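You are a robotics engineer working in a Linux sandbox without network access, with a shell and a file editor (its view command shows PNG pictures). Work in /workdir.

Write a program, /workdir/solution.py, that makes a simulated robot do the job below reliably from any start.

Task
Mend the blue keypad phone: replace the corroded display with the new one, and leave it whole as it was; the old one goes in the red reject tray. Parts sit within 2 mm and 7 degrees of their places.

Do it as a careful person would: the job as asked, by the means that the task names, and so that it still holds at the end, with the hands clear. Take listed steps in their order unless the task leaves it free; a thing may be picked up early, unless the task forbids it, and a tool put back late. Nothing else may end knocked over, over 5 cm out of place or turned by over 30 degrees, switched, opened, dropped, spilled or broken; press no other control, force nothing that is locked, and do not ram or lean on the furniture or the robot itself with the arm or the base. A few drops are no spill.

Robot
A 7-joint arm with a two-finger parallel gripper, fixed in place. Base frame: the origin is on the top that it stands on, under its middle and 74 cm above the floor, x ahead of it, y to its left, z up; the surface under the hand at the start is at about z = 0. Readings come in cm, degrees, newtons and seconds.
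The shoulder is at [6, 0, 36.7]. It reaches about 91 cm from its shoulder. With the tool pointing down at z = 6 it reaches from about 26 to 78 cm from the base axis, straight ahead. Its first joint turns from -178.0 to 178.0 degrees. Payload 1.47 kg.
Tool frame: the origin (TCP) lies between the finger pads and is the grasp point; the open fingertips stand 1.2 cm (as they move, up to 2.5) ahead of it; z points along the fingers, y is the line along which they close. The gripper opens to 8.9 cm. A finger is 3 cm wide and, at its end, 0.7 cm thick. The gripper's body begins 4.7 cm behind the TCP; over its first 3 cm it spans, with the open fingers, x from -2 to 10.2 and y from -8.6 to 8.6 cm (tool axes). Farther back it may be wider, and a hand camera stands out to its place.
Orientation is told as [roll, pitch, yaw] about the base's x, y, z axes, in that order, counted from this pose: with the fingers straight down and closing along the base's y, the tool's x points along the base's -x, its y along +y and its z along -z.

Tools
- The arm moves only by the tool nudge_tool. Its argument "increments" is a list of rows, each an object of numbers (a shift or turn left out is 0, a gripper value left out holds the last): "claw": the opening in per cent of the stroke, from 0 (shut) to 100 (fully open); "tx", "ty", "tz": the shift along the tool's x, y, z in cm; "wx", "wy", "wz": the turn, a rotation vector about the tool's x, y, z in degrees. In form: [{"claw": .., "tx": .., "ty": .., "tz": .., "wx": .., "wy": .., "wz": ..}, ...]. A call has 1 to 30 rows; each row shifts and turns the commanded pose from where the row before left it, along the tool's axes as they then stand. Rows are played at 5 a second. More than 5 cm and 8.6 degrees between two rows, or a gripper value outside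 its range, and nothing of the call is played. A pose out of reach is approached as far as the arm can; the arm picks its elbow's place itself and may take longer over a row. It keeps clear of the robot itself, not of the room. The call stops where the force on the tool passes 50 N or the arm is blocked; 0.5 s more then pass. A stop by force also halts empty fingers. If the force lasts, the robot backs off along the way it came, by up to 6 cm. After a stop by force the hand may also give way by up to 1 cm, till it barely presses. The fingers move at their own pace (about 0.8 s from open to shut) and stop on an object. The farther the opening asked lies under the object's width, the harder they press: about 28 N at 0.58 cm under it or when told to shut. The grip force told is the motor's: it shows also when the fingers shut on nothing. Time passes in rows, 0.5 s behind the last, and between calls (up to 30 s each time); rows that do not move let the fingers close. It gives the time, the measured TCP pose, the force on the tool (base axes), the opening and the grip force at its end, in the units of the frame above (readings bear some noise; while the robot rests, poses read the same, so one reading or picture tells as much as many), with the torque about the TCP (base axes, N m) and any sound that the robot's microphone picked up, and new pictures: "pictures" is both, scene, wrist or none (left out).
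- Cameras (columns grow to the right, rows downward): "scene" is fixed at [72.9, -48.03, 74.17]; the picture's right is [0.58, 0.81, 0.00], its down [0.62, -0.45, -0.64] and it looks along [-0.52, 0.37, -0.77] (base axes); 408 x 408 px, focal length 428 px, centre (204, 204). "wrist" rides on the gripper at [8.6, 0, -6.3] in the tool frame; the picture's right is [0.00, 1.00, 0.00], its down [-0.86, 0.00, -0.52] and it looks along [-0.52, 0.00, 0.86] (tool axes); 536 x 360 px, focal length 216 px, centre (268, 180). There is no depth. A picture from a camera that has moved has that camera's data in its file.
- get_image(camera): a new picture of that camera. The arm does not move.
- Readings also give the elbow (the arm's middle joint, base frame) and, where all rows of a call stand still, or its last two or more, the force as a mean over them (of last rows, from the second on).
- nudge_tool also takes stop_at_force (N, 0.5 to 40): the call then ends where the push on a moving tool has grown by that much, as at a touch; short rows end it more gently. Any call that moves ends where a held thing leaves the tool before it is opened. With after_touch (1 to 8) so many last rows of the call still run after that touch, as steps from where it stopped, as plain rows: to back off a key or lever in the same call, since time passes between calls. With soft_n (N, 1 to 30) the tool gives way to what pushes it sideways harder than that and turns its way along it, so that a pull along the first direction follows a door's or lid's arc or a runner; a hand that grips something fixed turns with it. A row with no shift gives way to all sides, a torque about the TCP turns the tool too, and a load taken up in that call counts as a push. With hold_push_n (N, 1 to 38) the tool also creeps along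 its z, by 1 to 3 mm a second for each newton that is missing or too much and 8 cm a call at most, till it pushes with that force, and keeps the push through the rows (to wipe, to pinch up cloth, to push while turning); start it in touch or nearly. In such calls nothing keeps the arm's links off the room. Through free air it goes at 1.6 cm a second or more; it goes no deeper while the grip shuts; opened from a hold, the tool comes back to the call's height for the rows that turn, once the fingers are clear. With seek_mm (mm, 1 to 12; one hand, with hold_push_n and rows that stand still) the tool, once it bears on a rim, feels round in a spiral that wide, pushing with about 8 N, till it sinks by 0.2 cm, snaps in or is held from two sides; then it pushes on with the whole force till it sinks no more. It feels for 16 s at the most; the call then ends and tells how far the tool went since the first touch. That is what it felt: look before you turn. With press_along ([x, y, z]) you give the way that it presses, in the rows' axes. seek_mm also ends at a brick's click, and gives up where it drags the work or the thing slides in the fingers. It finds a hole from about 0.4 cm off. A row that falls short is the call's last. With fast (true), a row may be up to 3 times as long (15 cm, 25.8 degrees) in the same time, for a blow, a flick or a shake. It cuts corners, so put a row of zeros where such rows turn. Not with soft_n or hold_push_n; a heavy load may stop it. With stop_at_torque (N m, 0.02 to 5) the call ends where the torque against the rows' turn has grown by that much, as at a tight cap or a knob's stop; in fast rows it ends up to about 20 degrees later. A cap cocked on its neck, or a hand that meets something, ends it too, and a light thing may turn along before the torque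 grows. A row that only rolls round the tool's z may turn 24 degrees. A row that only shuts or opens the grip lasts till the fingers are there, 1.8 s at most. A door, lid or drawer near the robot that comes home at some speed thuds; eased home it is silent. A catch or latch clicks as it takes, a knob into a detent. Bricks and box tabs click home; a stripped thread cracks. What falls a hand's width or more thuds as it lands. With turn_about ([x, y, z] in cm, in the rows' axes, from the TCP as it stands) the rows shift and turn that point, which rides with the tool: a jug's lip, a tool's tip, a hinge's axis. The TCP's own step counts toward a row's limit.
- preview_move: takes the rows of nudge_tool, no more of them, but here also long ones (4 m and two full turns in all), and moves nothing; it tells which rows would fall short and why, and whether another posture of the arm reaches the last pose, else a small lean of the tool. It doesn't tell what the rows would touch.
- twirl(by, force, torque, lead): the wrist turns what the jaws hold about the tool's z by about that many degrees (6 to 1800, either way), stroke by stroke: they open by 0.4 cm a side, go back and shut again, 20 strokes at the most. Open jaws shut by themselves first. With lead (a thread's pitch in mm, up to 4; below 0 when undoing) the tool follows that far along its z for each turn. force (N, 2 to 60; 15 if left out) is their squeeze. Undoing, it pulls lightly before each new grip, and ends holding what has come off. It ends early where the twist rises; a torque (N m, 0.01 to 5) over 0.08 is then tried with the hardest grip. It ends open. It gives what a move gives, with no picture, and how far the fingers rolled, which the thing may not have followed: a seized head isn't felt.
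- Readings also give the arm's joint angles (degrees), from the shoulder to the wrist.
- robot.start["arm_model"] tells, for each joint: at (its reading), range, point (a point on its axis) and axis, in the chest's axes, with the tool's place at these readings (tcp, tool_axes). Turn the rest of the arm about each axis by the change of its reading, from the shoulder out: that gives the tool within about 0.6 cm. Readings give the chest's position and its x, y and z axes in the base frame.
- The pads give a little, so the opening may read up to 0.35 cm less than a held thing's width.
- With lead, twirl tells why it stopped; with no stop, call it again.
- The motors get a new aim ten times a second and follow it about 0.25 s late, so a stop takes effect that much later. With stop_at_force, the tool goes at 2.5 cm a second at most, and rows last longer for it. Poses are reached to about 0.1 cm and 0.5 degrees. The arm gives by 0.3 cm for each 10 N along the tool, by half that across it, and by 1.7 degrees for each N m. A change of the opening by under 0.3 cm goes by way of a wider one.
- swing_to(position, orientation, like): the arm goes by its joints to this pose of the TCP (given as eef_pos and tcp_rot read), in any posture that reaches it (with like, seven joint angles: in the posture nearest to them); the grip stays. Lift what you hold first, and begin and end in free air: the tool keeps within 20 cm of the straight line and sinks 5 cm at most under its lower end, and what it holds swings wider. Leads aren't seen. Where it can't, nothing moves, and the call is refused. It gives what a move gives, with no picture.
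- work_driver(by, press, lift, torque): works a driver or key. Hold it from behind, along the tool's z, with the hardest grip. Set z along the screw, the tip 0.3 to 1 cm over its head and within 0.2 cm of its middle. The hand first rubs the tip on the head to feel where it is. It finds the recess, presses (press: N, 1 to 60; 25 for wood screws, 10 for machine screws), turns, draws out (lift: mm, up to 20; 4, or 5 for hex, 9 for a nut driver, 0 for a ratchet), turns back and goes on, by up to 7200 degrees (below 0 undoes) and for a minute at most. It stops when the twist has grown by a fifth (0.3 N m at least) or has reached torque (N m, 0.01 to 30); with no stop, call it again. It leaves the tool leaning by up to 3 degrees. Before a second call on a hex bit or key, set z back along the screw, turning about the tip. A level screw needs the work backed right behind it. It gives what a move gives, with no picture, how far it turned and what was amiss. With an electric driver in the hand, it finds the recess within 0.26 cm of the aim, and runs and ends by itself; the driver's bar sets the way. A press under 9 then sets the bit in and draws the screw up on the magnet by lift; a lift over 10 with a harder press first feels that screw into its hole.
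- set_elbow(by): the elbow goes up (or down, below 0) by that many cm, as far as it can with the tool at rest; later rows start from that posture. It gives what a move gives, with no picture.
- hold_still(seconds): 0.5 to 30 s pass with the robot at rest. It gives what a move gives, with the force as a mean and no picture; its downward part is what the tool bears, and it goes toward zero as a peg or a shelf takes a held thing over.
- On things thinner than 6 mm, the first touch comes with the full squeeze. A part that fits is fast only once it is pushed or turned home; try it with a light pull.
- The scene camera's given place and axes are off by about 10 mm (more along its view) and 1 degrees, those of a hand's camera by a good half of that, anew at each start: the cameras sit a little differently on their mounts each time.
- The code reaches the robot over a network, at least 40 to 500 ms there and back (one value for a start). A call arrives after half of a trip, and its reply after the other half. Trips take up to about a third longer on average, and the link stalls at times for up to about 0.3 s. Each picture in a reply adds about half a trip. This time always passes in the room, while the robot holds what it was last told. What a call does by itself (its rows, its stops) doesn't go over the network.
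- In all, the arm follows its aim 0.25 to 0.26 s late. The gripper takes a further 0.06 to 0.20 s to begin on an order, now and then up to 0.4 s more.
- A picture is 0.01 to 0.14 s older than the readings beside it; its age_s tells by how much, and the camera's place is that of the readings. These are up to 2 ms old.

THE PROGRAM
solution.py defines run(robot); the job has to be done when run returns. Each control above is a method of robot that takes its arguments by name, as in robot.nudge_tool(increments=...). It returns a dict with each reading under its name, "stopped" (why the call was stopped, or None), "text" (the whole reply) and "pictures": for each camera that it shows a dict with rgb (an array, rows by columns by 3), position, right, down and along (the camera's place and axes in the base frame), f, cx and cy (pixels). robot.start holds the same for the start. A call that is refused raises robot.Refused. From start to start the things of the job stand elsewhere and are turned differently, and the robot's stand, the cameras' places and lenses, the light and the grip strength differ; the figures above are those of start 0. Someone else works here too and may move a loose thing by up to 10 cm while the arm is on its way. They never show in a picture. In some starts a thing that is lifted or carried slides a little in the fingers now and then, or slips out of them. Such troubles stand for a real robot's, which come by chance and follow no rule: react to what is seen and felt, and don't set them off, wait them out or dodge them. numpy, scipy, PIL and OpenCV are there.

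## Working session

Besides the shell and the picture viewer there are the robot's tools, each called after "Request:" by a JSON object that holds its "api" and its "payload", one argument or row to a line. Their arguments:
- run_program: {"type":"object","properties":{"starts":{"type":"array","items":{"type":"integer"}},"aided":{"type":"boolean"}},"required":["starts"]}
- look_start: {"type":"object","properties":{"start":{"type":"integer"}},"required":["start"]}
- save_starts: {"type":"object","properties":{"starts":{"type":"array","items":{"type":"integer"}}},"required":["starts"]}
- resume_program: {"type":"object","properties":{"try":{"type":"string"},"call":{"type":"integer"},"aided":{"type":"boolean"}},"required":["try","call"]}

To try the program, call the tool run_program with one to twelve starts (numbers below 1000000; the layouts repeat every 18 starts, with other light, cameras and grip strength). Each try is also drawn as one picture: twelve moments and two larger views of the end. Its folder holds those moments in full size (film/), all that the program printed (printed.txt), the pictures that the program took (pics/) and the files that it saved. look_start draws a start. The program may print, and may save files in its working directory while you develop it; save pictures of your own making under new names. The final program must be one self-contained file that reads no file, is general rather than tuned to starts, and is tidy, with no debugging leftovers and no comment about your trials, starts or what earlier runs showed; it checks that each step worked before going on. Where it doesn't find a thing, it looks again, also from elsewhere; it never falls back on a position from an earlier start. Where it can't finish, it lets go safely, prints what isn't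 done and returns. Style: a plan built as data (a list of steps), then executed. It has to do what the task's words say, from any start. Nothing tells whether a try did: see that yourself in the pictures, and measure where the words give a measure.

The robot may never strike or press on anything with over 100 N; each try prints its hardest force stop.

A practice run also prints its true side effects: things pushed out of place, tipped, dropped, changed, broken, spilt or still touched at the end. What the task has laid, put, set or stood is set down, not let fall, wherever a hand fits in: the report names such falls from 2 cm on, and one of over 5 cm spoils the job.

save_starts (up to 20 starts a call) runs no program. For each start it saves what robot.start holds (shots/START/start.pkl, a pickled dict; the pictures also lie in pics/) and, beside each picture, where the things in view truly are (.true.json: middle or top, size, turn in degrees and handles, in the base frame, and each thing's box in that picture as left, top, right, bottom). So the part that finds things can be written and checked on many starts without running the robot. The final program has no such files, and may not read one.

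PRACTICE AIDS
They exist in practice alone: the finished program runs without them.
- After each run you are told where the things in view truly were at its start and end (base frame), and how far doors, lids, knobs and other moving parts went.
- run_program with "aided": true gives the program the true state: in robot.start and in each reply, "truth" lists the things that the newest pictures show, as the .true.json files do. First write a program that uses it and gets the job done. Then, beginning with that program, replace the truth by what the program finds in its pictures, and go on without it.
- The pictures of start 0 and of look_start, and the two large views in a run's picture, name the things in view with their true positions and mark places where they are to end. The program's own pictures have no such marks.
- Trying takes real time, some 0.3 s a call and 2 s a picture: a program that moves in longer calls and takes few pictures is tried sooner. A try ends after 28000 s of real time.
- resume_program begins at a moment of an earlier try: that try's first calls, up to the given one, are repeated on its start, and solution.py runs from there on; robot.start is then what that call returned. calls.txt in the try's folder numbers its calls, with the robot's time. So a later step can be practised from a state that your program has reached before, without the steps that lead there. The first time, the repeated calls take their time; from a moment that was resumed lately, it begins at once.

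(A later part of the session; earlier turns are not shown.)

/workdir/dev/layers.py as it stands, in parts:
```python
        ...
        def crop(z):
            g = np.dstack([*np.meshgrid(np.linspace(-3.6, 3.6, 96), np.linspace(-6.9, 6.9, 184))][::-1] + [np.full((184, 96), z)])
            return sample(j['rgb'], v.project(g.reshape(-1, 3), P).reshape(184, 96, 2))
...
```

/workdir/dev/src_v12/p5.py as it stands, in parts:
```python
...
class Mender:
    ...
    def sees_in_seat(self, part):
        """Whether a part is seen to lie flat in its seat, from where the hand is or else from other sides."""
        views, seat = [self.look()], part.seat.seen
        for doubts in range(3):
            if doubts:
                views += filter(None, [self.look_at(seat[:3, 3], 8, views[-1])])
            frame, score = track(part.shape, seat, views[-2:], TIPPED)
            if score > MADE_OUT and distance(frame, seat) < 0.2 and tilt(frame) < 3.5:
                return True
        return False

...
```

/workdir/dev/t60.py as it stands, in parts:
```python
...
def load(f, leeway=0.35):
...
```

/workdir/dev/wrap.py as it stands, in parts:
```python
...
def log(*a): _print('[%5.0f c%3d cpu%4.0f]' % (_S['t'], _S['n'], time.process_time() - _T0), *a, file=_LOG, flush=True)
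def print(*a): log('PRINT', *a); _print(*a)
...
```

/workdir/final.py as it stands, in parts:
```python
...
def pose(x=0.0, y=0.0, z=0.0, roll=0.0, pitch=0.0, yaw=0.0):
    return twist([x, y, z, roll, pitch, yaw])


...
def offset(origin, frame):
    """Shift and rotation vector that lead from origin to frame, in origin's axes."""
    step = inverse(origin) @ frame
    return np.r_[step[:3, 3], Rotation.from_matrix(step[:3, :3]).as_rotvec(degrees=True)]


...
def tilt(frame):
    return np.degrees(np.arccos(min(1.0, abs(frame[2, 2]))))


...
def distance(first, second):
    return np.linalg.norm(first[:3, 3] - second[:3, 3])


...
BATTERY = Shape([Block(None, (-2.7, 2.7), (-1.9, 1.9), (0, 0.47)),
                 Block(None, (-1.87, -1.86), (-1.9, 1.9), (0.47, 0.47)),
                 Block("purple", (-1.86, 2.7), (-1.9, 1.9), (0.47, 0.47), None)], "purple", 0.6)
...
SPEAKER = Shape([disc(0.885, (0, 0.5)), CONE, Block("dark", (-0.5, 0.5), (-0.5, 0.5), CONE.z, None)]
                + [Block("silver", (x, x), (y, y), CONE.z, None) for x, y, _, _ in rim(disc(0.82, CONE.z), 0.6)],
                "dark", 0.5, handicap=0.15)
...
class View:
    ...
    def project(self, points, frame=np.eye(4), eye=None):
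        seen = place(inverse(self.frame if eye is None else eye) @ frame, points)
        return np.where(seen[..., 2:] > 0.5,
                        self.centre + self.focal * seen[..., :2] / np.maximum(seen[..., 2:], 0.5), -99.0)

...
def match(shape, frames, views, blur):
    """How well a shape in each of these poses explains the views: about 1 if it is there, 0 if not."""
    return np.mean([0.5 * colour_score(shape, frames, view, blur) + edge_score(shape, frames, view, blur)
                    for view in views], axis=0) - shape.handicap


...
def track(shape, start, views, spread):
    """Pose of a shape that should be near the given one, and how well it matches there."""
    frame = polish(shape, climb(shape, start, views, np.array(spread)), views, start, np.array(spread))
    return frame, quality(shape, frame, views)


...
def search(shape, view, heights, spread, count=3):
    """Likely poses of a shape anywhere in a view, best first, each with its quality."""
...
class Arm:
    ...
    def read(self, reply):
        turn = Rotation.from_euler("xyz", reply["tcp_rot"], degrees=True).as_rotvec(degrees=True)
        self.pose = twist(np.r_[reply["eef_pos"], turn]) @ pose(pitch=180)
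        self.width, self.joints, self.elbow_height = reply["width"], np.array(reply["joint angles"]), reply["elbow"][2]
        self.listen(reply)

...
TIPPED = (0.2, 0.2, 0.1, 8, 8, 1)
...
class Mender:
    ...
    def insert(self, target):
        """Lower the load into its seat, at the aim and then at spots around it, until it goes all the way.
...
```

```bash
cd /workdir; cat > /tmp/t72.py <<'E'
import sys; sys.path.insert(0,'/workdir/dev')
from t60 import *
tiles=[]
for f in ['081_start216/174','081_start216/178','081_start216/183','081_start216/206','081_start5/243','081_start7/280', '081_start7/285']:
    v, d = load(f'runs/{f}.pkl'); P = d['things']['phone']
    sp = '216' in f
    c = v.project(np.array([[-3.8,0,3.0]] if sp else [[1.8,0,3.6]]), P)[0]; r = 40 if sp else 90
    im = Image.fromarray(np.uint8(d['pic']['rgb'])).crop((int(c[0])-r,int(c[1])-r,int(c[0])+r,int(c[1])+r)).resize((360,360), Image.BICUBIC)
    tiles.append(np.array(im))
tiles.append(tiles[0]*0)
Image.fromarray(np.vstack([np.hstack(tiles[:4]), np.hstack(tiles[4:])])).save('/tmp/m.png')
E
python /tmp/t72.py; grep -h -B1 "in seat\|  speaker seen\|speaker in" runs/07[0-3]*/log.txt runs/06*/log.txt | grep "track round" | sed 's/.*speaker *//' | awk '{print}' | sort -k3,3n | head -50 | cut -c1-160
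```

```text
2 q -0.15 (-3.94 -0.13 2.57 yaw -0.1 tilt 5.9) from (-3.83 0.02 2.61 yaw 0.0 tilt 0.0) TRUE (-5.79 -6.82 0.00 yaw -78.7 tilt 0)
2 q -0.09 (-3.85 0.03 2.42 yaw 0.5 tilt 9.7) from (-3.83 0.02 2.61 yaw 0.0 tilt 0.0) TRUE (3.17 8.93 0.00 yaw 114.3 tilt 0)
2 q 0.17 (-4.59 0.28 2.50 yaw 0.7 tilt 13.5) from (-3.83 0.02 2.61 yaw 0.0 tilt 0.0) TRUE (3.17 8.93 0.00 yaw 114.3 tilt 0)
2 q 0.17 (-4.64 -0.12 2.63 yaw 0.4 tilt 12.0) from (-3.83 0.02 2.61 yaw 0.0 tilt 0.0) TRUE (3.17 8.93 0.00 yaw 114.3 tilt 0)
2 q 0.20 (-4.44 -0.08 2.62 yaw -0.0 tilt 5.9) from (-3.83 -0.01 2.61 yaw 0.1 tilt 0.0) TRUE (-1.37 7.91 0.00 yaw -67.2 tilt 0)
2 q 0.22 (-3.05 0.50 2.50 yaw -1.1 tilt 15.2) from (-3.78 0.01 2.61 yaw -0.1 tilt 0.1) TRUE (-3.01 -6.70 0.00 yaw 126.2 tilt 0)
1 q 0.78 (-3.78 0.03 2.63 yaw -0.1 tilt 1.9) from (-3.76 0.02 2.61 yaw -0.1 tilt 0.1) TRUE (-3.76 -0.04 2.60 yaw 0.2 tilt 0)
1 q 0.86 (-3.78 0.05 2.61 yaw -0.2 tilt 2.8) from (-3.80 0.03 2.62 yaw -0.2 tilt 0.1) TRUE (-3.74 0.12 2.60 yaw 3.1 tilt 0)
1 q 0.86 (-3.79 0.08 2.62 yaw -0.1 tilt 3.4) from (-3.78 0.01 2.61 yaw -0.1 tilt 0.1) TRUE (-3.73 0.10 2.60 yaw -0.8 tilt 0)
1 q 0.88 (-3.76 0.04 2.63 yaw -0.2 tilt 3.1) from (-3.75 0.01 2.61 yaw -0.2 tilt 0.1) TRUE (-3.73 0.02 2.60 yaw -0.1 tilt 0)
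1 q 0.96 (-3.77 -0.01 2.61 yaw -0.1 tilt 1.5) from (-3.78 0.01 2.61 yaw -0.1 tilt 0.1) TRUE (-3.73 0.00 2.60 yaw 126.2 tilt 0)
1 q 0.98 (-3.78 0.02 2.62 yaw -0.1 tilt 1.8) from (-3.78 0.01 2.61 yaw -0.1 tilt 0.1) TRUE (-3.73 0.00 2.60 yaw -106.8 tilt 0)
1 q 0.98 (-3.82 -0.03 2.62 yaw -0.1 tilt 1.8) from (-3.78 0.01 2.61 yaw -0.1 tilt 0.1) TRUE (-3.83 0.00 2.60 yaw 51.2 tilt 0)
2 q 0.99 (-3.51 0.24 2.72 yaw -0.2 tilt 8.6) from (-3.83 0.02 2.61 yaw 0.0 tilt 0.0) TRUE (-3.50 0.19 2.50 yaw -102.7 tilt 12)
2 q 1.00 (-3.28 0.38 2.73 yaw 0.0 tilt 2.1) from (-3.82 0.00 2.60 yaw 0.0 tilt 0.0) TRUE (-3.28 0.41 2.80 yaw 0.4 tilt 0)
2 q 1.00 (-3.36 0.50 2.76 yaw 0.0 tilt 2.1) from (-3.83 0.02 2.61 yaw 0.0 tilt 0.0) TRUE (-3.36 0.48 2.80 yaw -0.7 tilt 0)
2 q 1.01 (-3.81 -0.95 2.77 yaw 0.1 tilt 1.8) from (-3.83 -0.01 2.61 yaw 0.1 tilt 0.0) TRUE (-3.73 -0.92 2.80 yaw -1.2 tilt 0)
1 q 1.02 (-3.83 -0.02 2.62 yaw 0.1 tilt 2.8) from (-3.85 0.02 2.61 yaw 0.1 tilt 0.0) TRUE (-3.77 -0.03 2.60 yaw -167.8 tilt 0)
2 q 1.04 (-3.80 -0.42 2.74 yaw -0.2 tilt 8.6) from (-3.78 0.01 2.61 yaw -0.1 tilt 0.1) TRUE (-3.73 -0.40 2.60 yaw -106.8 tilt 12)
2 q 1.04 (-4.14 0.83 2.77 yaw -0.1 tilt 2.6) from (-3.78 0.01 2.61 yaw -0.1 tilt 0.1) TRUE (-4.03 0.90 2.80 yaw -0.8 tilt 0)
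2 q 1.05 (-3.25 0.40 2.76 yaw 0.0 tilt 2.5) from (-3.82 0.00 2.60 yaw 0.0 tilt 0.0) TRUE (-3.28 0.41 2.80 yaw 0.4 tilt 0)
2 q 1.05 (-3.26 0.41 2.73 yaw 0.0 tilt 2.3) from (-3.82 0.00 2.60 yaw 0.0 tilt 0.0) TRUE (-3.28 0.41 2.80 yaw 0.4 tilt 0)
2 q 1.05 (-3.27 0.39 2.76 yaw 0.0 tilt 2.1) from (-3.82 0.00 2.60 yaw 0.0 tilt 0.0) TRUE (-3.28 0.41 2.80 yaw 0.4 tilt 0)
2 q 1.05 (-3.27 0.40 2.78 yaw 0.0 tilt 1.7) from (-3.82 0.00 2.60 yaw 0.0 tilt 0.0) TRUE (-3.28 0.41 2.80 yaw 0.4 tilt 0)
2 q 1.05 (-3.27 0.41 2.79 yaw 0.0 tilt 2.2) from (-3.82 0.00 2.60 yaw 0.0 tilt 0.0) TRUE (-3.28 0.41 2.80 yaw 0.4 tilt 0)
2 q 1.05 (-3.28 0.41 2.78 yaw 0.0 tilt 2.0) from (-3.82 0.00 2.60 yaw 0.0 tilt 0.0) TRUE (-3.28 0.41 2.80 yaw 0.4 tilt 0)
2 q 1.05 (-3.29 0.41 2.79 yaw 0.0 tilt 1.7) from (-3.82 0.00 2.60 yaw 0.0 tilt 0.0) TRUE (-3.28 0.41 2.80 yaw 0.4 tilt 0)
2 q 1.06 (-4.19 0.77 2.79 yaw -0.2 tilt 1.2) from (-3.75 0.01 2.61 yaw -0.2 tilt 0.1) TRUE (-4.13 0.82 2.80 yaw -0.1 tilt 0)
2 q 1.08 (-3.63 0.45 2.74 yaw -0.1 tilt 8.7) from (-3.85 0.02 2.61 yaw 0.1 tilt 0.0) TRUE (-3.63 0.40 2.50 yaw -0.8 tilt 13)
2 q 1.08 (-4.18 0.77 2.78 yaw -0.2 tilt 1.1) from (-3.75 0.01 2.61 yaw -0.2 tilt 0.1) TRUE (-4.13 0.82 2.80 yaw -0.1 tilt 0)
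2 q 1.08 (-4.19 0.78 2.77 yaw -0.2 tilt 0.8) from (-3.75 0.01 2.61 yaw -0.2 tilt 0.1) TRUE (-4.13 0.82 2.80 yaw -0.1 tilt 0)
1 q 1.09 (-3.83 0.08 2.62 yaw 0.1 tilt 2.0) from (-3.83 -0.01 2.61 yaw 0.1 tilt 0.0) TRUE (-3.73 0.07 2.60 yaw -122.2 tilt 0)
2 q 1.09 (-4.16 0.78 2.79 yaw -0.2 tilt 1.1) from (-3.75 0.01 2.61 yaw -0.2 tilt 0.1) TRUE (-4.13 0.82 2.80 yaw -0.1 tilt 0)
2 q 1.09 (-4.17 0.79 2.82 yaw -0.2 tilt 0.6) from (-3.75 0.01 2.61 yaw -0.2 tilt 0.1) TRUE (-4.13 0.82 2.80 yaw -0.1 tilt 0)
2 q 1.09 (-4.18 0.76 2.74 yaw -0.2 tilt 1.2) from (-3.75 0.01 2.61 yaw -0.2 tilt 0.1) TRUE (-4.13 0.82 2.80 yaw -0.1 tilt 0)
2 q 1.09 (-4.18 0.76 2.77 yaw -0.2 tilt 0.9) from (-3.75 0.01 2.61 yaw -0.2 tilt 0.1) TRUE (-4.13 0.82 2.80 yaw -0.1 tilt 0)
2 q 1.09 (-4.18 0.79 2.81 yaw -0.2 tilt 1.0) from (-3.75 0.01 2.61 yaw -0.2 tilt 0.1) TRUE (-4.13 0.82 2.80 yaw -0.1 tilt 0)
1 q 1.10 (-3.84 0.00 2.60 yaw -0.1 tilt 1.1) from (-3.82 0.01 2.61 yaw -0.1 tilt 0.0) TRUE (-3.80 -0.07 2.60 yaw -0.1 tilt 0)
1 q 1.10 (-3.88 0.02 2.58 yaw -0.0 tilt 1.0) from (-3.80 0.03 2.60 yaw -0.0 tilt 0.0) TRUE (-3.88 0.01 2.60 yaw -0.5 tilt 0)
1 q 1.11 (-3.80 0.05 2.61 yaw 0.1 tilt 1.3) from (-3.85 0.02 2.61 yaw 0.1 tilt 0.0) TRUE (-3.70 0.05 2.60 yaw 0.2 tilt 0)
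1 q 1.11 (-3.86 0.03 2.60 yaw 0.1 tilt 1.3) from (-3.85 -0.02 2.61 yaw 0.1 tilt 0.0) TRUE (-3.84 0.04 2.60 yaw -0.0 tilt 0)
1 q 1.12 (-3.78 -0.03 2.62 yaw 0.0 tilt 1.3) from (-3.83 0.02 2.61 yaw 0.0 tilt 0.0) TRUE (-3.71 -0.02 2.60 yaw -78.7 tilt 0)
1 q 1.12 (-3.79 0.05 2.60 yaw 0.0 tilt 1.2) from (-3.83 0.02 2.61 yaw 0.0 tilt 0.0) TRUE (-3.78 0.05 2.60 yaw 30.3 tilt 0)
1 q 1.12 (-3.80 -0.01 2.58 yaw -0.0 tilt 0.9) from (-3.78 -0.00 2.60 yaw -0.0 tilt 0.0) TRUE (-3.84 -0.04 2.60 yaw 0.2 tilt 0)
1 q 1.12 (-3.81 0.05 2.58 yaw -0.1 tilt 0.6) from (-3.85 0.03 2.60 yaw -0.1 tilt 0.0) TRUE (-3.87 0.06 2.60 yaw -0.5 tilt 0)
1 q 1.12 (-3.83 0.05 2.62 yaw 0.0 tilt 1.5) from (-3.83 0.02 2.61 yaw 0.0 tilt 0.0) TRUE (-3.78 0.05 2.60 yaw -103.7 tilt 0)
1 q 1.13 (-3.86 -0.03 2.59 yaw -0.0 tilt 0.6) from (-3.83 -0.03 2.61 yaw -0.0 tilt 0.0) TRUE (-3.80 -0.07 2.60 yaw -0.1 tilt 0)
1 q 1.14 (-3.84 0.03 2.59 yaw 0.1 tilt 0.7) from (-3.83 -0.01 2.61 yaw 0.1 tilt 0.0) TRUE (-3.80 -0.00 2.60 yaw -0.2 tilt 0)
1 q 1.15 (-3.79 0.04 2.59 yaw 0.1 tilt 0.3) from (-3.79 0.01 2.61 yaw 0.1 tilt 0.1) TRUE (-3.76 -0.04 2.60 yaw -0.0 tilt 0)
1 q 1.15 (-3.81 0.02 2.60 yaw -0.1 tilt 1.3) from (-3.79 0.01 2.60 yaw -0.1 tilt 0.0) TRUE (-3.86 0.04 2.60 yaw 0.1 tilt 0)
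```

View /tmp/m.png

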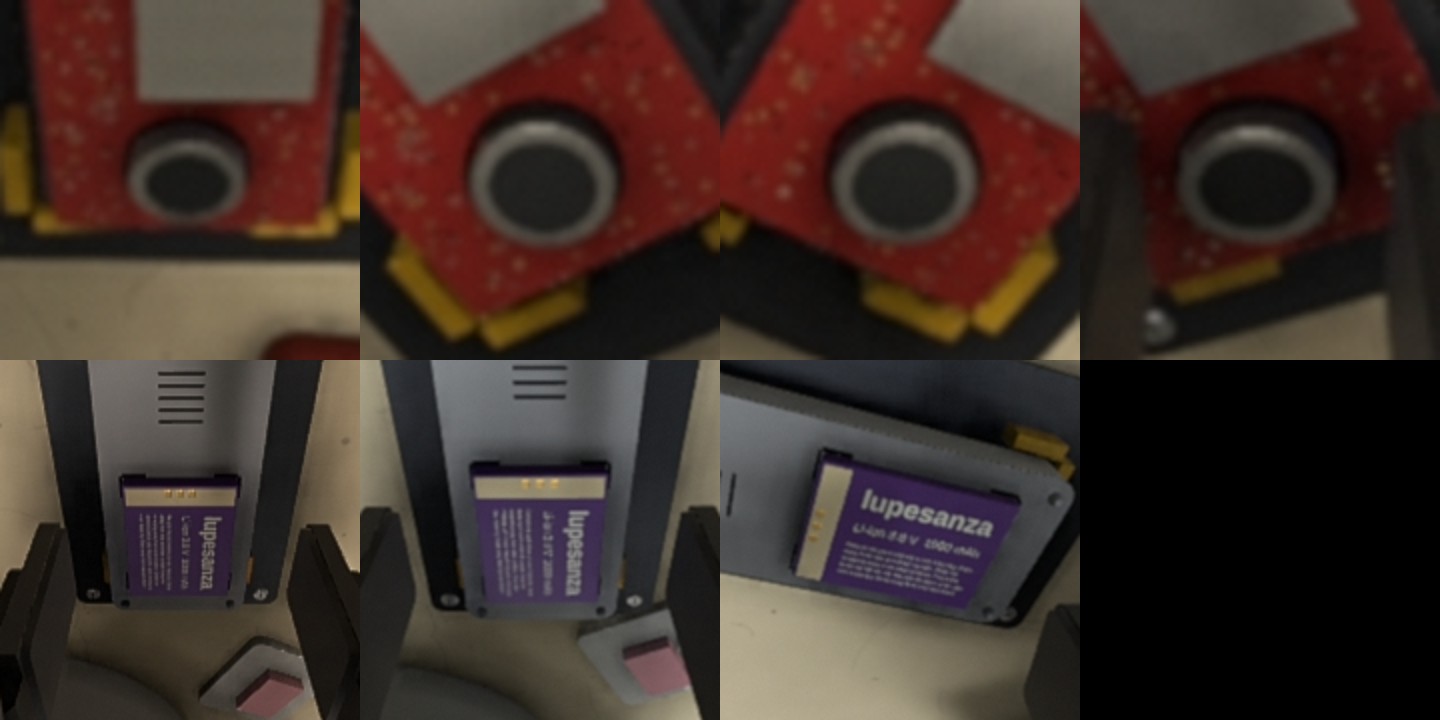

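```bash
cd /workdir; nproc; cat > /tmp/t73.py <<'E'
import sys, re; sys.path.insert(0,'/workdir/dev')
from t60 import *
from multiprocessing import Pool
def job(a):
    f, kind = a
    try: v, d = load(f)
    except Exception as e: return None
    if v is None: return None
    P = d['things']['phone']
    name, sh, seat = {'s': ('round speaker', SPEAKER, pose(-3.8,0,2.6)), 'b': ('purple keypad-phone battery', BATTERY, pose(1.8,0,3.3))}[kind]
    t = d['T'].get(name)
    if not t: return None
    tr = offset(P @ seat, pose(*t['centre'][:2], t['foot_top_z'][0]))
    F, q = track(sh, P @ seat, [v], TIPPED); G, g = track(sh, P @ seat, [v], (0.2,0.2,0.01,0.1,0.1,1))
    return f, kind, np.r_[np.hypot(*tr[:2]), tr[2], t['tilt'], q, distance(F, P @ seat), offset(P@seat, F)[2], tilt(F), g, distance(G, P @ seat), q - g]
jobs = []
for lg in sorted(glob.glob('runs/0[678]*/log.txt')):
    L = open(lg).read().split('\n'); seen=set()
    for i, l in enumerate(L):
        m = re.match(r'\[ *\d+ c *(\d+)', l)
        k = 's' if 'track round speaker' in l and re.search(r'from \(-3\.[78]\d -?0\.0', l) else 'b' if re.search(r'noted inner housing +\(-?0\.\d\d -?0\.\d\d 1\.90', l) or re.search(r'track purple.*from \(1\.[78]\d -?0\.0', l) else None
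        if k and (m[1], k) not in seen: seen.add((m[1], k)); jobs.append((lg[:-7] + '%03d.pkl' % int(m[1]), k))
print(len(jobs))
with Pool(4) as p: R = [r for r in p.map(job, jobs) if r]
pickle.dump(R, open('/tmp/R.pkl','wb'))
for k in 'sb':
    A = np.array([r[2] for r in R if r[1]==k]); N=[r[0] for r in R if r[1]==k]
    good = (A[:,0]<0.25)&(abs(A[:,1])<0.06)&(A[:,2]<2)
    print(k, len(A), good.sum()); print('cols: d z tilt | q dist dz tilt | g dist | q-g')
    for pc in (0,1,50,95,99,100): print(pc, np.percentile(A[good], pc, axis=0))
    for i in np.flatnonzero(~good & (A[:,0]<0.7))[:25]: print('  bad', N[i], A[i])
    print('bad accepted by flat', [(N[i], A[i]) for i in np.flatnonzero(~good & (A[:,7]>0.5) & (A[:,8]<0.25))])
E
OMP_NUM_THREADS=1 python /tmp/t73.py
```

```text
2
629
s 280 105
cols: d z tilt | q dist dz tilt | g dist | q-g
0 [ 0.   -0.    0.    0.6   0.01 -0.06  0.12  0.63  0.01 -0.03]
1 [ 0.    0.    0.    0.78  0.01 -0.05  0.28  0.77  0.01 -0.02]
50 [ 0.07  0.    0.    1.12  0.05 -0.    1.55  1.11  0.05  0.  ]
95 [0.13 0.   0.   1.17 0.09 0.02 3.24 1.17 0.09 0.01]
99 [0.13 0.   0.   1.18 0.11 0.03 3.58 1.18 0.12 0.01]
100 [0.14 0.   0.   1.18 0.11 0.04 3.94 1.18 0.12 0.01]
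  bad runs/069_start1/187.pkl [ 0.11  1.6   0.    0.53  0.35  0.07 36.42  0.04  0.31  0.49]
  bad runs/069_start1/194.pkl [ 0.14  0.    8.    1.11  0.08 -0.05  6.65  0.93  0.02  0.18]
  bad runs/069_start1/196.pkl [ 0.14  0.    8.    1.14  0.11 -0.04  5.76  1.1   0.07  0.03]
  bad runs/069_start1/200.pkl [ 0.14  0.    8.    1.13  0.13 -0.04  6.01  1.08  0.07  0.05]
  bad runs/069_start1/208.pkl [ 0.02  1.4   8.    0.74  0.58  0.14 41.41  0.01  0.2   0.72]
  bad runs/069_start1/214.pkl [0.14 0.   9.   0.87 0.06 0.05 1.13 0.87 0.04 0.  ]
  bad runs/069_start1/216.pkl [ 0.14  0.    9.    1.11  0.1  -0.04  7.26  1.01  0.02  0.1 ]
  bad runs/069_start1/221.pkl [ 0.14  0.    9.    1.13  0.13 -0.04  6.91  1.06  0.06  0.08]
  bad runs/069_start1/258.pkl [ 0.02  1.4   0.    0.55  0.35  0.06 35.93  0.01  0.57  0.54]
  bad runs/069_start1/264.pkl [0.22 0.9  4.   0.84 0.91 0.29 8.79 0.53 0.97 0.31]
  bad runs/069_start1/274.pkl [0.02 1.   1.   0.86 0.72 0.22 6.99 0.75 0.97 0.11]
  bad runs/069_start1/282.pkl [0.02 0.9  4.   0.82 0.69 0.22 8.54 0.61 0.96 0.21]
  bad runs/069_start1/288.pkl [0.21 0.1  6.   1.05 0.16 0.03 5.62 1.04 0.2  0.  ]
  bad runs/069_start1/302.pkl [ 0.14  1.3   6.    0.84  1.01  0.3  12.66  0.5   1.06  0.34]
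  bad runs/069_start1/308.pkl [0.19 0.1  7.   1.   0.13 0.06 8.6  0.94 0.07 0.06]
  bad runs/069_start1/310.pkl [0.19 0.1  7.   1.05 0.09 0.03 6.63 1.04 0.08 0.02]
  bad runs/069_start1/315.pkl [0.19 0.1  7.   1.06 0.12 0.04 8.05 1.   0.07 0.06]
  bad runs/069_start1/350.pkl [ 0.28  1.4  14.    0.33  0.19  0.03 20.26  0.77  1.16 -0.44]
  bad runs/069_start1/357.pkl [ 0.36  0.   12.    0.79  0.08  0.05  6.81  0.77  0.09  0.01]
  bad runs/069_start1/359.pkl [ 0.36  0.   12.    1.04  0.2  -0.04  8.39  0.9   0.17  0.15]
  bad runs/069_start16/175.pkl [ 0.17  1.6   1.    0.44  0.4   0.03 37.11  0.39  1.12  0.05]
  bad runs/069_start16/185.pkl [ 0.27  0.    9.    0.78  0.07 -0.01  5.76  0.7   0.04  0.08]
  bad runs/069_start16/187.pkl [ 0.27  0.    9.    0.9   0.11 -0.01  5.31  0.85  0.08  0.04]
  bad runs/069_start16/192.pkl [ 0.27  0.    9.    0.94  0.1  -0.01  5.32  0.9   0.08  0.03]
  bad runs/069_start16/242.pkl [ 0.04  1.5   1.    0.46  0.41  0.07 45.83 -0.04  0.52  0.5 ]
bad accepted by flat [('runs/069_start1/194.pkl', array([ 0.14,  0.  ,  8.  ,  1.11,  0.08, -0.05,  6.65,  0.93,  0.02,  0.18])), ('runs/069_start1/196.pkl', array([ 0.14,  0.  ,  8.  ,  1.14,  0.11, -0.04,  5.76,  1.1 ,  0.07,  0.03])), ('runs/069_start1/200.pkl', array([ 0.14,  0.  ,  8.  ,  1.13,  0.13, -0.04,  6.01,  1.08,  0.07,  0.05])), ('runs/069_start1/214.pkl', array([0.14, 0.  , 9.  , 0.87, 0.06, 0.05, 1.13, 0.87, 0.04, 0.  ])), ('runs/069_start1/216.pkl', array([ 0.14,  0.  ,  9.  ,  1.11,  0.1 , -0.04,  7.26,  1.01,  0.02,  0.1 ])), ('runs/069_start1/221.pkl', array([ 0.14,  0.  ,  9.  ,  1.13,  0.13, -0.04,  6.91,  1.06,  0.06,  0.08])), ('runs/069_start1/288.pkl', array([0.21, 0.1 , 6.  , 1.05, 0.16, 0.03, 5.62, 1.04, 0.2 , 0.  ])), ('runs/069_start1/308.pkl', array([0.19, 0.1 , 7.  , 1.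  , 0.13, 0.06, 8.6 , 0.94, 0.07, 0.06])), ('runs/069_start1/310.pkl', array([0.19, 0.1 , 7.  , 1.05, 0.09, 0.03, 6.63, 1.04, 0.08, 0.02])), ('runs/069_start1/315.pkl', array([0.19, 0.1 , 7.  , 1.06, 0.12, 0.04, 8.05, 1.  , 0.07, 0.06])), ('runs/069_start1/357.pkl', array([ 0.36,  0.  , 12.  ,  0.79,  0.08,  0.05,  6.81,  0.77,  0.09,  0.01])), ('runs/069_start1/359.pkl', array([ 0.36,  0.  , 12.  ,  1.04,  0.2 , -0.04,  8.39,  0.9 ,  0.17,  0.15])), ('runs/069_start16/185.pkl', array([ 0.27,  0.  ,  9.  ,  0.78,  0.07, -0.01,  5.76,  0.7 ,  0.04,  0.08])), ('runs/069_start16/187.pkl', array([ 0.27,  0.  ,  9.  ,  0.9 ,  0.11, -0.01,  5.31,  0.85,  0.08,  0.04])), ('runs/069_start16/192.pkl', array([ 0.27,  0.  ,  9.  ,  0.94,  0.1 , -0.01,  5.32,  0.9 ,  0.08,  0.03])), ('runs/069_start16/223.pkl', array([ 6.83, -2.6 ,  0.  ,  0.64,  0.05,  0.01,  0.76,  0.57,  0.17,  0.07])), ('runs/069_start16/272.pkl', array([ 0.3 , -0.1 , 11.  ,  0.78,  0.36,  0.05,  9.12,  0.68,  0.25,  0.1 ])), ('runs/069_start7/355.pkl', array([ 0.15,  0.  ,  9.  ,  1.15,  0.14, -0.03,  6.14,  1.1 ,  0.09,  0.05])), ('runs/069_start7/357.pkl', array([ 0.15,  0.  ,  9.  ,  1.14,  0.13, -0.01,  5.1 ,  1.14,  0.09,  0.01])), ('runs/072_start7/339.pkl', array([ 0.36, -0.1 , 12.  ,  0.83,  0.3 , -0.01,  7.42,  0.72,  0.23,  0.11]))]
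b 349 239
cols: d z tilt | q dist dz tilt | g dist | q-g
0 [ 0.   -0.    0.    0.93  0.01 -0.14  0.04  0.93  0.   -0.04]
1 [ 0.01 -0.    0.    0.95  0.02 -0.1   0.16  0.95  0.01 -0.03]
50 [ 0.06  0.    0.    1.01  0.07 -0.01  0.87  1.01  0.05 -0.  ]
95 [0.11 0.   0.   1.07 0.14 0.03 5.16 1.08 0.1  0.01]
99 [0.12 0.   0.   1.1  0.17 0.04 5.4  1.11 0.15 0.01]
100 [0.13 0.   0.   1.14 0.3  0.05 6.59 1.13 0.43 0.05]
  bad runs/061_start162/279.pkl [ 0.02  0.1   0.    1.04  0.09  0.07  1.27  1.05  0.05 -0.  ]
  bad runs/061_start162/289.pkl [0.02 0.1  0.   1.03 0.08 0.06 1.53 1.03 0.06 0.  ]
  bad runs/061_start162/305.pkl [ 0.02  0.1   0.    1.02  0.07  0.07  1.81  1.03  0.02 -0.01]
  bad runs/061_start162/315.pkl [0.02 0.1  0.   1.02 0.07 0.06 1.69 1.02 0.05 0.  ]
  bad runs/061_start162/334.pkl [ 0.02  0.1   0.    1.04  0.07  0.06  0.91  1.05  0.04 -0.  ]
  bad runs/061_start162/344.pkl [0.02 0.1  0.   1.04 0.07 0.07 0.98 1.04 0.04 0.  ]
  bad runs/061_start162/362.pkl [ 0.02  0.1   0.    1.02  0.1   0.08  1.84  1.02  0.07 -0.  ]
  bad runs/061_start162/372.pkl [0.02 0.1  0.   1.02 0.08 0.07 1.81 1.02 0.06 0.  ]
  bad runs/061_start162/389.pkl [0.02 0.1  0.   1.04 0.1  0.09 1.33 1.04 0.04 0.01]
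  bad runs/061_start162/399.pkl [ 0.02  0.1   0.    1.03  0.09  0.07  1.83  1.03  0.08 -0.  ]
  bad runs/061_start162/420.pkl [0.02 0.1  0.   1.02 0.08 0.08 1.26 1.02 0.03 0.  ]
  bad runs/061_start162/430.pkl [ 0.08  0.1   0.    1.04  0.08  0.07  1.04  1.04  0.02 -0.  ]
  bad runs/061_start162/448.pkl [ 0.02  0.1   0.    1.02  0.08  0.07  1.5   1.03  0.04 -0.  ]
  bad runs/061_start162/458.pkl [0.02 0.1  0.   1.03 0.06 0.06 1.23 1.03 0.03 0.  ]
  bad runs/061_start162/476.pkl [ 0.02  0.1   0.    1.03  0.08  0.08  1.15  1.03  0.03 -0.  ]
  bad runs/061_start162/486.pkl [0.02 0.1  0.   1.04 0.08 0.08 1.5  1.04 0.02 0.  ]
  bad runs/061_start162/502.pkl [ 0.08  0.1   0.    1.03  0.06  0.05  1.65  1.03  0.02 -0.  ]
  bad runs/061_start162/512.pkl [0.02 0.1  0.   1.03 0.07 0.06 1.7  1.03 0.05 0.  ]
  bad runs/061_start162/532.pkl [0.11 0.1  0.   1.03 0.09 0.08 1.26 1.03 0.04 0.  ]
  bad runs/061_start162/542.pkl [0.11 0.1  0.   1.03 0.14 0.11 1.23 1.03 0.11 0.01]
  bad runs/061_start162/562.pkl [ 0.02  0.1   0.    1.03  0.07  0.07  1.41  1.03  0.03 -0.  ]
  bad runs/061_start162/572.pkl [ 0.02  0.1   0.    1.04  0.08  0.06  1.42  1.04  0.08 -0.  ]
  bad runs/061_start162/589.pkl [0.02 0.1  0.   1.01 0.08 0.07 1.3  1.01 0.02 0.  ]
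  bad runs/063_start0/225.pkl [0.14 0.1  0.   1.02 0.12 0.09 1.1  1.02 0.09 0.01]
  bad runs/063_start0/235.pkl [0.14 0.1  0.   1.02 0.12 0.08 1.28 1.01 0.11 0.  ]
bad accepted by flat [('runs/061_start162/279.pkl', array([ 0.02,  0.1 ,  0.  ,  1.04,  0.09,  0.07,  1.27,  1.05,  0.05, -0.  ])), ('runs/061_start162/289.pkl', array([0.02, 0.1 , 0.  , 1.03, 0.08, 0.06, 1.53, 1.03, 0.06, 0.  ])), ('runs/061_start162/305.pkl', array([ 0.02,  0.1 ,  0.  ,  1.02,  0.07,  0.07,  1.81,  1.03,  0.02, -0.01])), ('runs/061_start162/315.pkl', array([0.02, 0.1 , 0.  , 1.02, 0.07, 0.06, 1.69, 1.02, 0.05, 0.  ])), ('runs/061_start162/334.pkl', array([ 0.02,  0.1 ,  0.  ,  1.04,  0.07,  0.06,  0.91,  1.05,  0.04, -0.  ])), ('runs/061_start162/344.pkl', array([0.02, 0.1 , 0.  , 1.04, 0.07, 0.07, 0.98, 1.04, 0.04, 0.  ])), ('runs/061_start162/362.pkl', array([ 0.02,  0.1 ,  0.  ,  1.02,  0.1 ,  0.08,  1.84,  1.02,  0.07, -0.  ])), ('runs/061_start162/372.pkl', array([0.02, 0.1 , 0.  , 1.02, 0.08, 0.07, 1.81, 1.02, 0.06, 0.  ])), ('runs/061_start162/389.pkl', array([0.02, 0.1 , 0.  , 1.04, 0.1 , 0.09, 1.33, 1.04, 0.04, 0.01])), ('runs/061_start162/399.pkl', array([ 0.02,  0.1 ,  0.  ,  1.03,  0.09,  0.07,  1.83,  1.03,  0.08, -0.  ])), ('runs/061_start162/420.pkl', array([0.02, 0.1 , 0.  , 1.02, 0.08, 0.08, 1.26, 1.02, 0.03, 0.  ])), ('runs/061_start162/430.pkl', array([ 0.08,  0.1 ,  0.  ,  1.04,  0.08,  0.07,  1.04,  1.04,  0.02, -0.  ])), ('runs/061_start162/448.pkl', array([ 0.02,  0.1 ,  0.  ,  1.02,  0.08,  0.07,  1.5 ,  1.03,  0.04, -0.  ])), ('runs/061_start162/458.pkl', array([0.02, 0.1 , 0.  , 1.03, 0.06, 0.06, 1.23, 1.03, 0.03, 0.  ])), ('runs/061_start162/476.pkl', array([ 0.02,  0.1 ,  0.  ,  1.03,  0.08,  0.08,  1.15,  1.03,  0.03, -0.  ])), ('runs/061_start162/486.pkl', array([0.02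, 0.1 , 0.  , 1.04, 0.08, 0.08, 1.5 , 1.04, 0.02, 0.  ])), ('runs/061_start162/502.pkl', array([ 0.08,  0.1 ,  0.  ,  1.03,  0.06,  0.05,  1.65,  1.03,  0.02, -0.  ])), ('runs/061_start162/512.pkl', array([0.02, 0.1 , 0.  , 1.03, 0.07, 0.06, 1.7 , 1.03, 0.05, 0.  ])), ('runs/061_start162/532.pkl', array([0.11, 0.1 , 0.  , 1.03, 0.09, 0.08, 1.26, 1.03, 0.04, 0.  ])), ('runs/061_start162/542.pkl', array([0.11, 0.1 , 0.  , 1.03, 0.14, 0.11, 1.23, 1.03, 0.11, 0.01])), ('runs/061_start162/562.pkl', array([ 0.02,  0.1 ,  0.  ,  1.03,  0.07,  0.07,  1.41,  1.03,  0.03, -0.  ])), ('runs/061_start162/572.pkl', array([ 0.02,  0.1 ,  0.  ,  1.04,  0.08,  0.06,  1.42,  1.04,  0.08, -0.  ])), ('runs/061_start162/589.pkl', array([0.02, 0.1 , 0.  , 1.01, 0.08, 0.07, 1.3 , 1.01, 0.02, 0.  ])), ('runs/063_start0/225.pkl', array([0.14, 0.1 , 0.  , 1.02, 0.12, 0.09, 1.1 , 1.02, 0.09, 0.01])), ('runs/063_start0/235.pkl', array([0.14, 0.1 , 0.  , 1.02, 0.12, 0.08, 1.28, 1.01, 0.11, 0.  ])), ('runs/063_start11/177.pkl', array([ 0.09,  0.1 ,  0.  ,  1.08,  0.11,  0.06,  1.4 ,  1.08,  0.1 , -0.  ])), ('runs/063_start11/187.pkl', array([0.09, 0.1 , 0.  , 1.07, 0.1 , 0.07, 1.47, 1.07, 0.09, 0.  ])), ('runs/063_start126/210.pkl', array([0.08, 0.1 , 0.  , 1.03, 0.1 , 0.07, 1.6 , 1.03, 0.06, 0.  ])), ('runs/063_start126/220.pkl', array([0.08, 0.1 , 0.  , 1.02, 0.11, 0.08, 1.52, 1.01, 0.11, 0.  ])), ('runs/064_start0/282.pkl', array([ 0.12, -0.2 ,  1.  ,  1.01,  0.14, -0.11,  0.33,  0.99,  0.14,  0.02])), ('runs/071_start9/126.pkl', array([ 0.07,  0.1 ,  0.  ,  1.03,  0.18, -0.07, 10.2 ,  1.07,  0.1 , -0.05])), ('runs/071_start9/131.pkl', array([ 0.07,  0.1 ,  0.  ,  0.97,  0.04,  0.01,  4.09,  0.97,  0.15, -0.  ])), ('runs/079_start0/305.pkl', array([0.16, 0.7 , 0.  , 0.88, 0.57, 0.18, 5.5 , 0.73, 0.11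, 0.15])), ('runs/079_start0/312.pkl', array([0.16, 0.8 , 0.  , 0.88, 0.65, 0.21, 6.13, 0.72, 0.22, 0.16])), ('runs/079_start0/323.pkl', array([0.15, 0.7 , 0.  , 0.84, 0.56, 0.16, 6.76, 0.75, 0.13, 0.1 ])), ('runs/079_start0/338.pkl', array([0.09, 0.7 , 0.  , 0.89, 0.64, 0.21, 5.38, 0.73, 0.23, 0.16])), ('runs/079_start0/362.pkl', array([0.15, 0.8 , 0.  , 0.88, 0.62, 0.19, 7.2 , 0.75, 0.16, 0.12])), ('runs/079_start0/378.pkl', array([0.16, 0.7 , 0.  , 0.88, 0.6 , 0.19, 6.26, 0.73, 0.16, 0.15])), ('runs/079_start0/432.pkl', array([0.15, 0.7 , 0.  , 0.9 , 0.54, 0.2 , 6.1 , 0.76, 0.19, 0.14])), ('runs/079_start0/450.pkl', array([0.15, 0.8 , 0.  , 0.92, 0.61, 0.2 , 7.73, 0.78, 0.19, 0.15])), ('runs/080_start3/408.pkl', array([ 0.03,  1.2 ,  0.  ,  0.88,  0.38,  0.12, 12.25,  0.71,  0.09,  0.17]))]
```

```bash
cd /workdir; sed -i 's/distance(frame, seat) < 0.2 and tilt(frame) < 3.5/distance(frame, seat) < 0.2 and tilt(frame) < 4.5/' src/p5.py; grep -n -B22 -A22 "did not get where" runs/081_start90009/log.txt | grep -v "picture\|track" | sed 's/ cpu *[0-9]*\]/]/; s/  */ /g' | cut -c1-230
```

```text
381-[ 621 c428] preview 25 row 2, 3, 4, 5, 6, 7, 8, 9, 10, 11, 12, 13, 14, 15, 16, 17, 18, 19, 20, 21, 22, 23, 24, 25 (row 2: joint 1, 5 
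382-[ 621 c428] preview 19 row 2, 3, 4, 5, 6, 7, 8, 9, 10, 11, 12, 13, 14, 15, 16, 17, 18, 19 (row 2: joint 1, 5 at its end (1 is at the 
383-[ 621 c428] preview 21 row 3, 4, 5, 6, 7, 8, 9, 10, 11, 12, 13, 14, 15, 16, 17, 18, 19, 20, 21 (row 3: joint 1, 5 at its end (1 is at
384-[ 621 c428] preview 24 row 3, 4, 5, 6, 7, 8, 9, 10, 11, 12, 13, 14, 15, 16, 17, 18, 19, 20, 21, 22, 23, 24 (row 3: joint 1, 5 at its 
385-[ 621 c428] preview 21 row 2, 3, 4, 5, 6, 7, 8, 9, 10, 11, 12, 13, 14, 15, 16, 17, 18, 19, 20, 21 (row 2: joint 1, 5 at its end (1 is
386-[ 621 c428] preview 19 row 2, 3, 4, 5, 6, 7, 8, 9, 10, 11, 12, 13, 14, 15, 16, 17, 18, 19 (row 2: joint 1, 5 at its end (1 is at the 
387-[ 621 c428] preview 21 row 4, 5, 6, 7, 8, 9, 10, 11, 12, 13, 14, 15, 16, 17, 18, 19, 20, 21 (row 4: joint 1, 5 at its end (1 is at th
388-[ 621 c428] preview 24 row 3, 4, 5, 6, 7, 8, 9, 10, 11, 12, 13, 14, 15, 16, 17, 18, 19, 20, 21, 22, 23, 24 (row 3: joint 1, 5 at its 
389-[ 621 c428] preview 20 row 2, 3, 4, 5, 6, 7, 8, 9, 10, 11, 12, 13, 14, 15, 16, 17, 18, 19, 20 (row 2: joint 1, 5 at its end (1 is at 
390-[ 621 c428] preview 19 row 2, 3, 4, 5, 6, 7, 8, 9, 10, 11, 12, 13, 14, 15, 16, 17, 18, 19 (row 2: joint 1, 5 at its end (1 is at the 
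391-[ 621 c428] preview 22 row 2, 3, 4, 5, 6, 7, 8, 9, 10, 11, 12, 13, 14, 15, 16, 17, 18, 19, 20, 21, 22 (row 2: joint 1, 5 at its end (
392-[ 621 c428] preview 24 row 3, 4, 5, 6, 7, 8, 9, 10, 11, 12, 13, 14, 15, 16, 17, 18, 19, 20, 21, 22, 23, 24 (row 3: joint 1, 5 at its 
393-[ 621 c428] preview 20 row 2, 3, 4, 5, 6, 7, 8, 9, 10, 11, 12, 13, 14, 15, 16, 17, 18, 19, 20 (row 2: joint 1, 5 at its end (1 is at 
394-[ 621 c428] preview 19 row 2, 3, 4, 5, 6, 7, 8, 9, 10, 11, 12, 13, 14, 15, 16, 17, 18, 19 (row 2: joint 1, 5 at its end (1 is at the 
395-[ 621 c428] preview 22 row 2, 3, 4, 5, 6, 7, 8, 9, 10, 11, 12, 13, 14, 15, 16, 17, 18, 19, 20, 21, 22 (row 2: joint 1, 5 at its end (
396-[ 621 c428] preview 25 row 3, 4, 5, 6, 7, 8, 9, 10, 11, 12, 13, 14, 15, 16, 17, 18, 19, 20, 21, 22, 23, 24, 25 (row 3: joint 1, 5 at 
397-[ 621 c428] preview 24 row 2, 3, 4, 5, 6, 7, 8, 9, 10, 11, 12, 13, 14, 15, 16, 17, 18, 19, 20, 21, 22, 23, 24 (row 2: joint 1, 5 at i
398-[ 621 c428] preview 7 row 2, 3, 4, 5, 6, 7 (row 2: joint 1, 5 at its end (1 is at the shoulder); short by 3.0 cm and 6.0 degrees; an
399-[ 621 c428] preview 10 row 10 (row 10: joint 1 at its end (1 is at the shoulder); short by 3.1 cm and 1.0 degrees; another posture of
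400-[ 621 c428] preview 11 row 2, 3, 4, 5, 6, 7, 8, 9, 10, 11 (row 2: joint 1, 5 at its end (1 is at the shoulder); short by 3.2 cm and 2
401-[ 621 c428] preview 7 row 2, 3, 4, 5, 6, 7 (row 2: joint 1, 5 at its end (1 is at the shoulder); short by 3.0 cm and 6.0 degrees; an
402-[ 624 c429] feel False F 2.5 miss [0.16 0.18 6.86] (-4.97 -16.18 6.87 yaw 95.2 tilt 26.7)
403:[ 629 c434] PRINT Trying again: the hand did not get where it was sent.
404-[ 630 c435] ELBOW [ 176. -24. -117. 146. 173. -2. -98.] 62.78 -> [ 176. -24. -117. 146. 173. -2. -98.] [20.12, 3.6, 62.78] [0. 0. 0.]
405-[ 630 c435] preview 9 row 9 (row 9: joint 1 at its end (1 is at the shoulder); short by 1.4 cm and 6.0 degrees; another posture of t
406-[ 630 c435] preview 9 row 9 (row 9: joint 1 at its end (1 is at the shoulder); short by 1.4 cm and 6.0 degrees; another posture of t
407-[ 630 c435] preview 7 row 6 (row 6: joint 1 at its end (1 is at the shoulder); short by 0.9 cm and 2.0 degrees; another posture of t
408-[ 630 c435] preview 7 row 6 (row 6: joint 1 at its end (1 is at the shoulder); short by 0.9 cm and 2.0 degrees; another posture of t
409-[ 633 c437] ELBOW [142. -28. -67. 136. 156. -30. -69.] 63.59 -> [140. -26. -68. 136. 162. -29. -75.] [17.17, -3.04, 64.02] [0.03 0.01 0.02]
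410-[ 634 c439] ELBOW [141. -25. -67. 134. 162. -31. -74.] 63.84 -> [138. -22. -67. 134. 170. -30. -83.] [16.17, -2.9, 64.55] [ 0.03 -0.03 0.01]
411-[ 634 c439] joints [138. -22. -67. 134. 170. -30. -83.]
412-[ 639 c440] swing [ 72. 0. 0. 160. 0. 20. 90.] [ 91. -33. -27. 164. 6. 21. 82.] 
413-[ 644 c444] joints [112. 5. -35. 160. 10. 16. 7.]
415-[ 645 c446] look_at (-4.97 -16.18 0.00 yaw 135.0 tilt 0.0) 10 ('(-1.92 -16.18 9.96 yaw -165.1 tilt 0.3)', 'psi -14')
416-[ 645 c446] search new display 1.15 (-7.16 -15.39 -0.01 yaw 74.0 tilt 6.4) 0.64 (-7.35 -14.38 -1.52 yaw 39.8 tilt 28.8) 0.58 (-6.45 -15.36 0.25 yaw 98.6 tilt 23.0) TRUE (-7.04 -15.39 0.00 yaw 74.0 tilt 0)
418-[ 647 c447] joints [104. 17. -33. 145. 24. 23. -11.]
420-[ 648 c449] look_at (-7.16 -15.39 -0.01 yaw 135.0 tilt 0.0) 10 ('(-9.92 -15.44 9.91 yaw -165.1 tilt 0.2)', 'psi -7')
421-[ 648 c449] search new display 1.08 (-7.14 -15.36 0.02 yaw 74.1 tilt 0.5) 0.46 (-6.65 -15.29 -0.14 yaw 132.4 tilt 31.9) TRUE (-7.04 -15.39 0.00 yaw 74.0 tilt 0)
```

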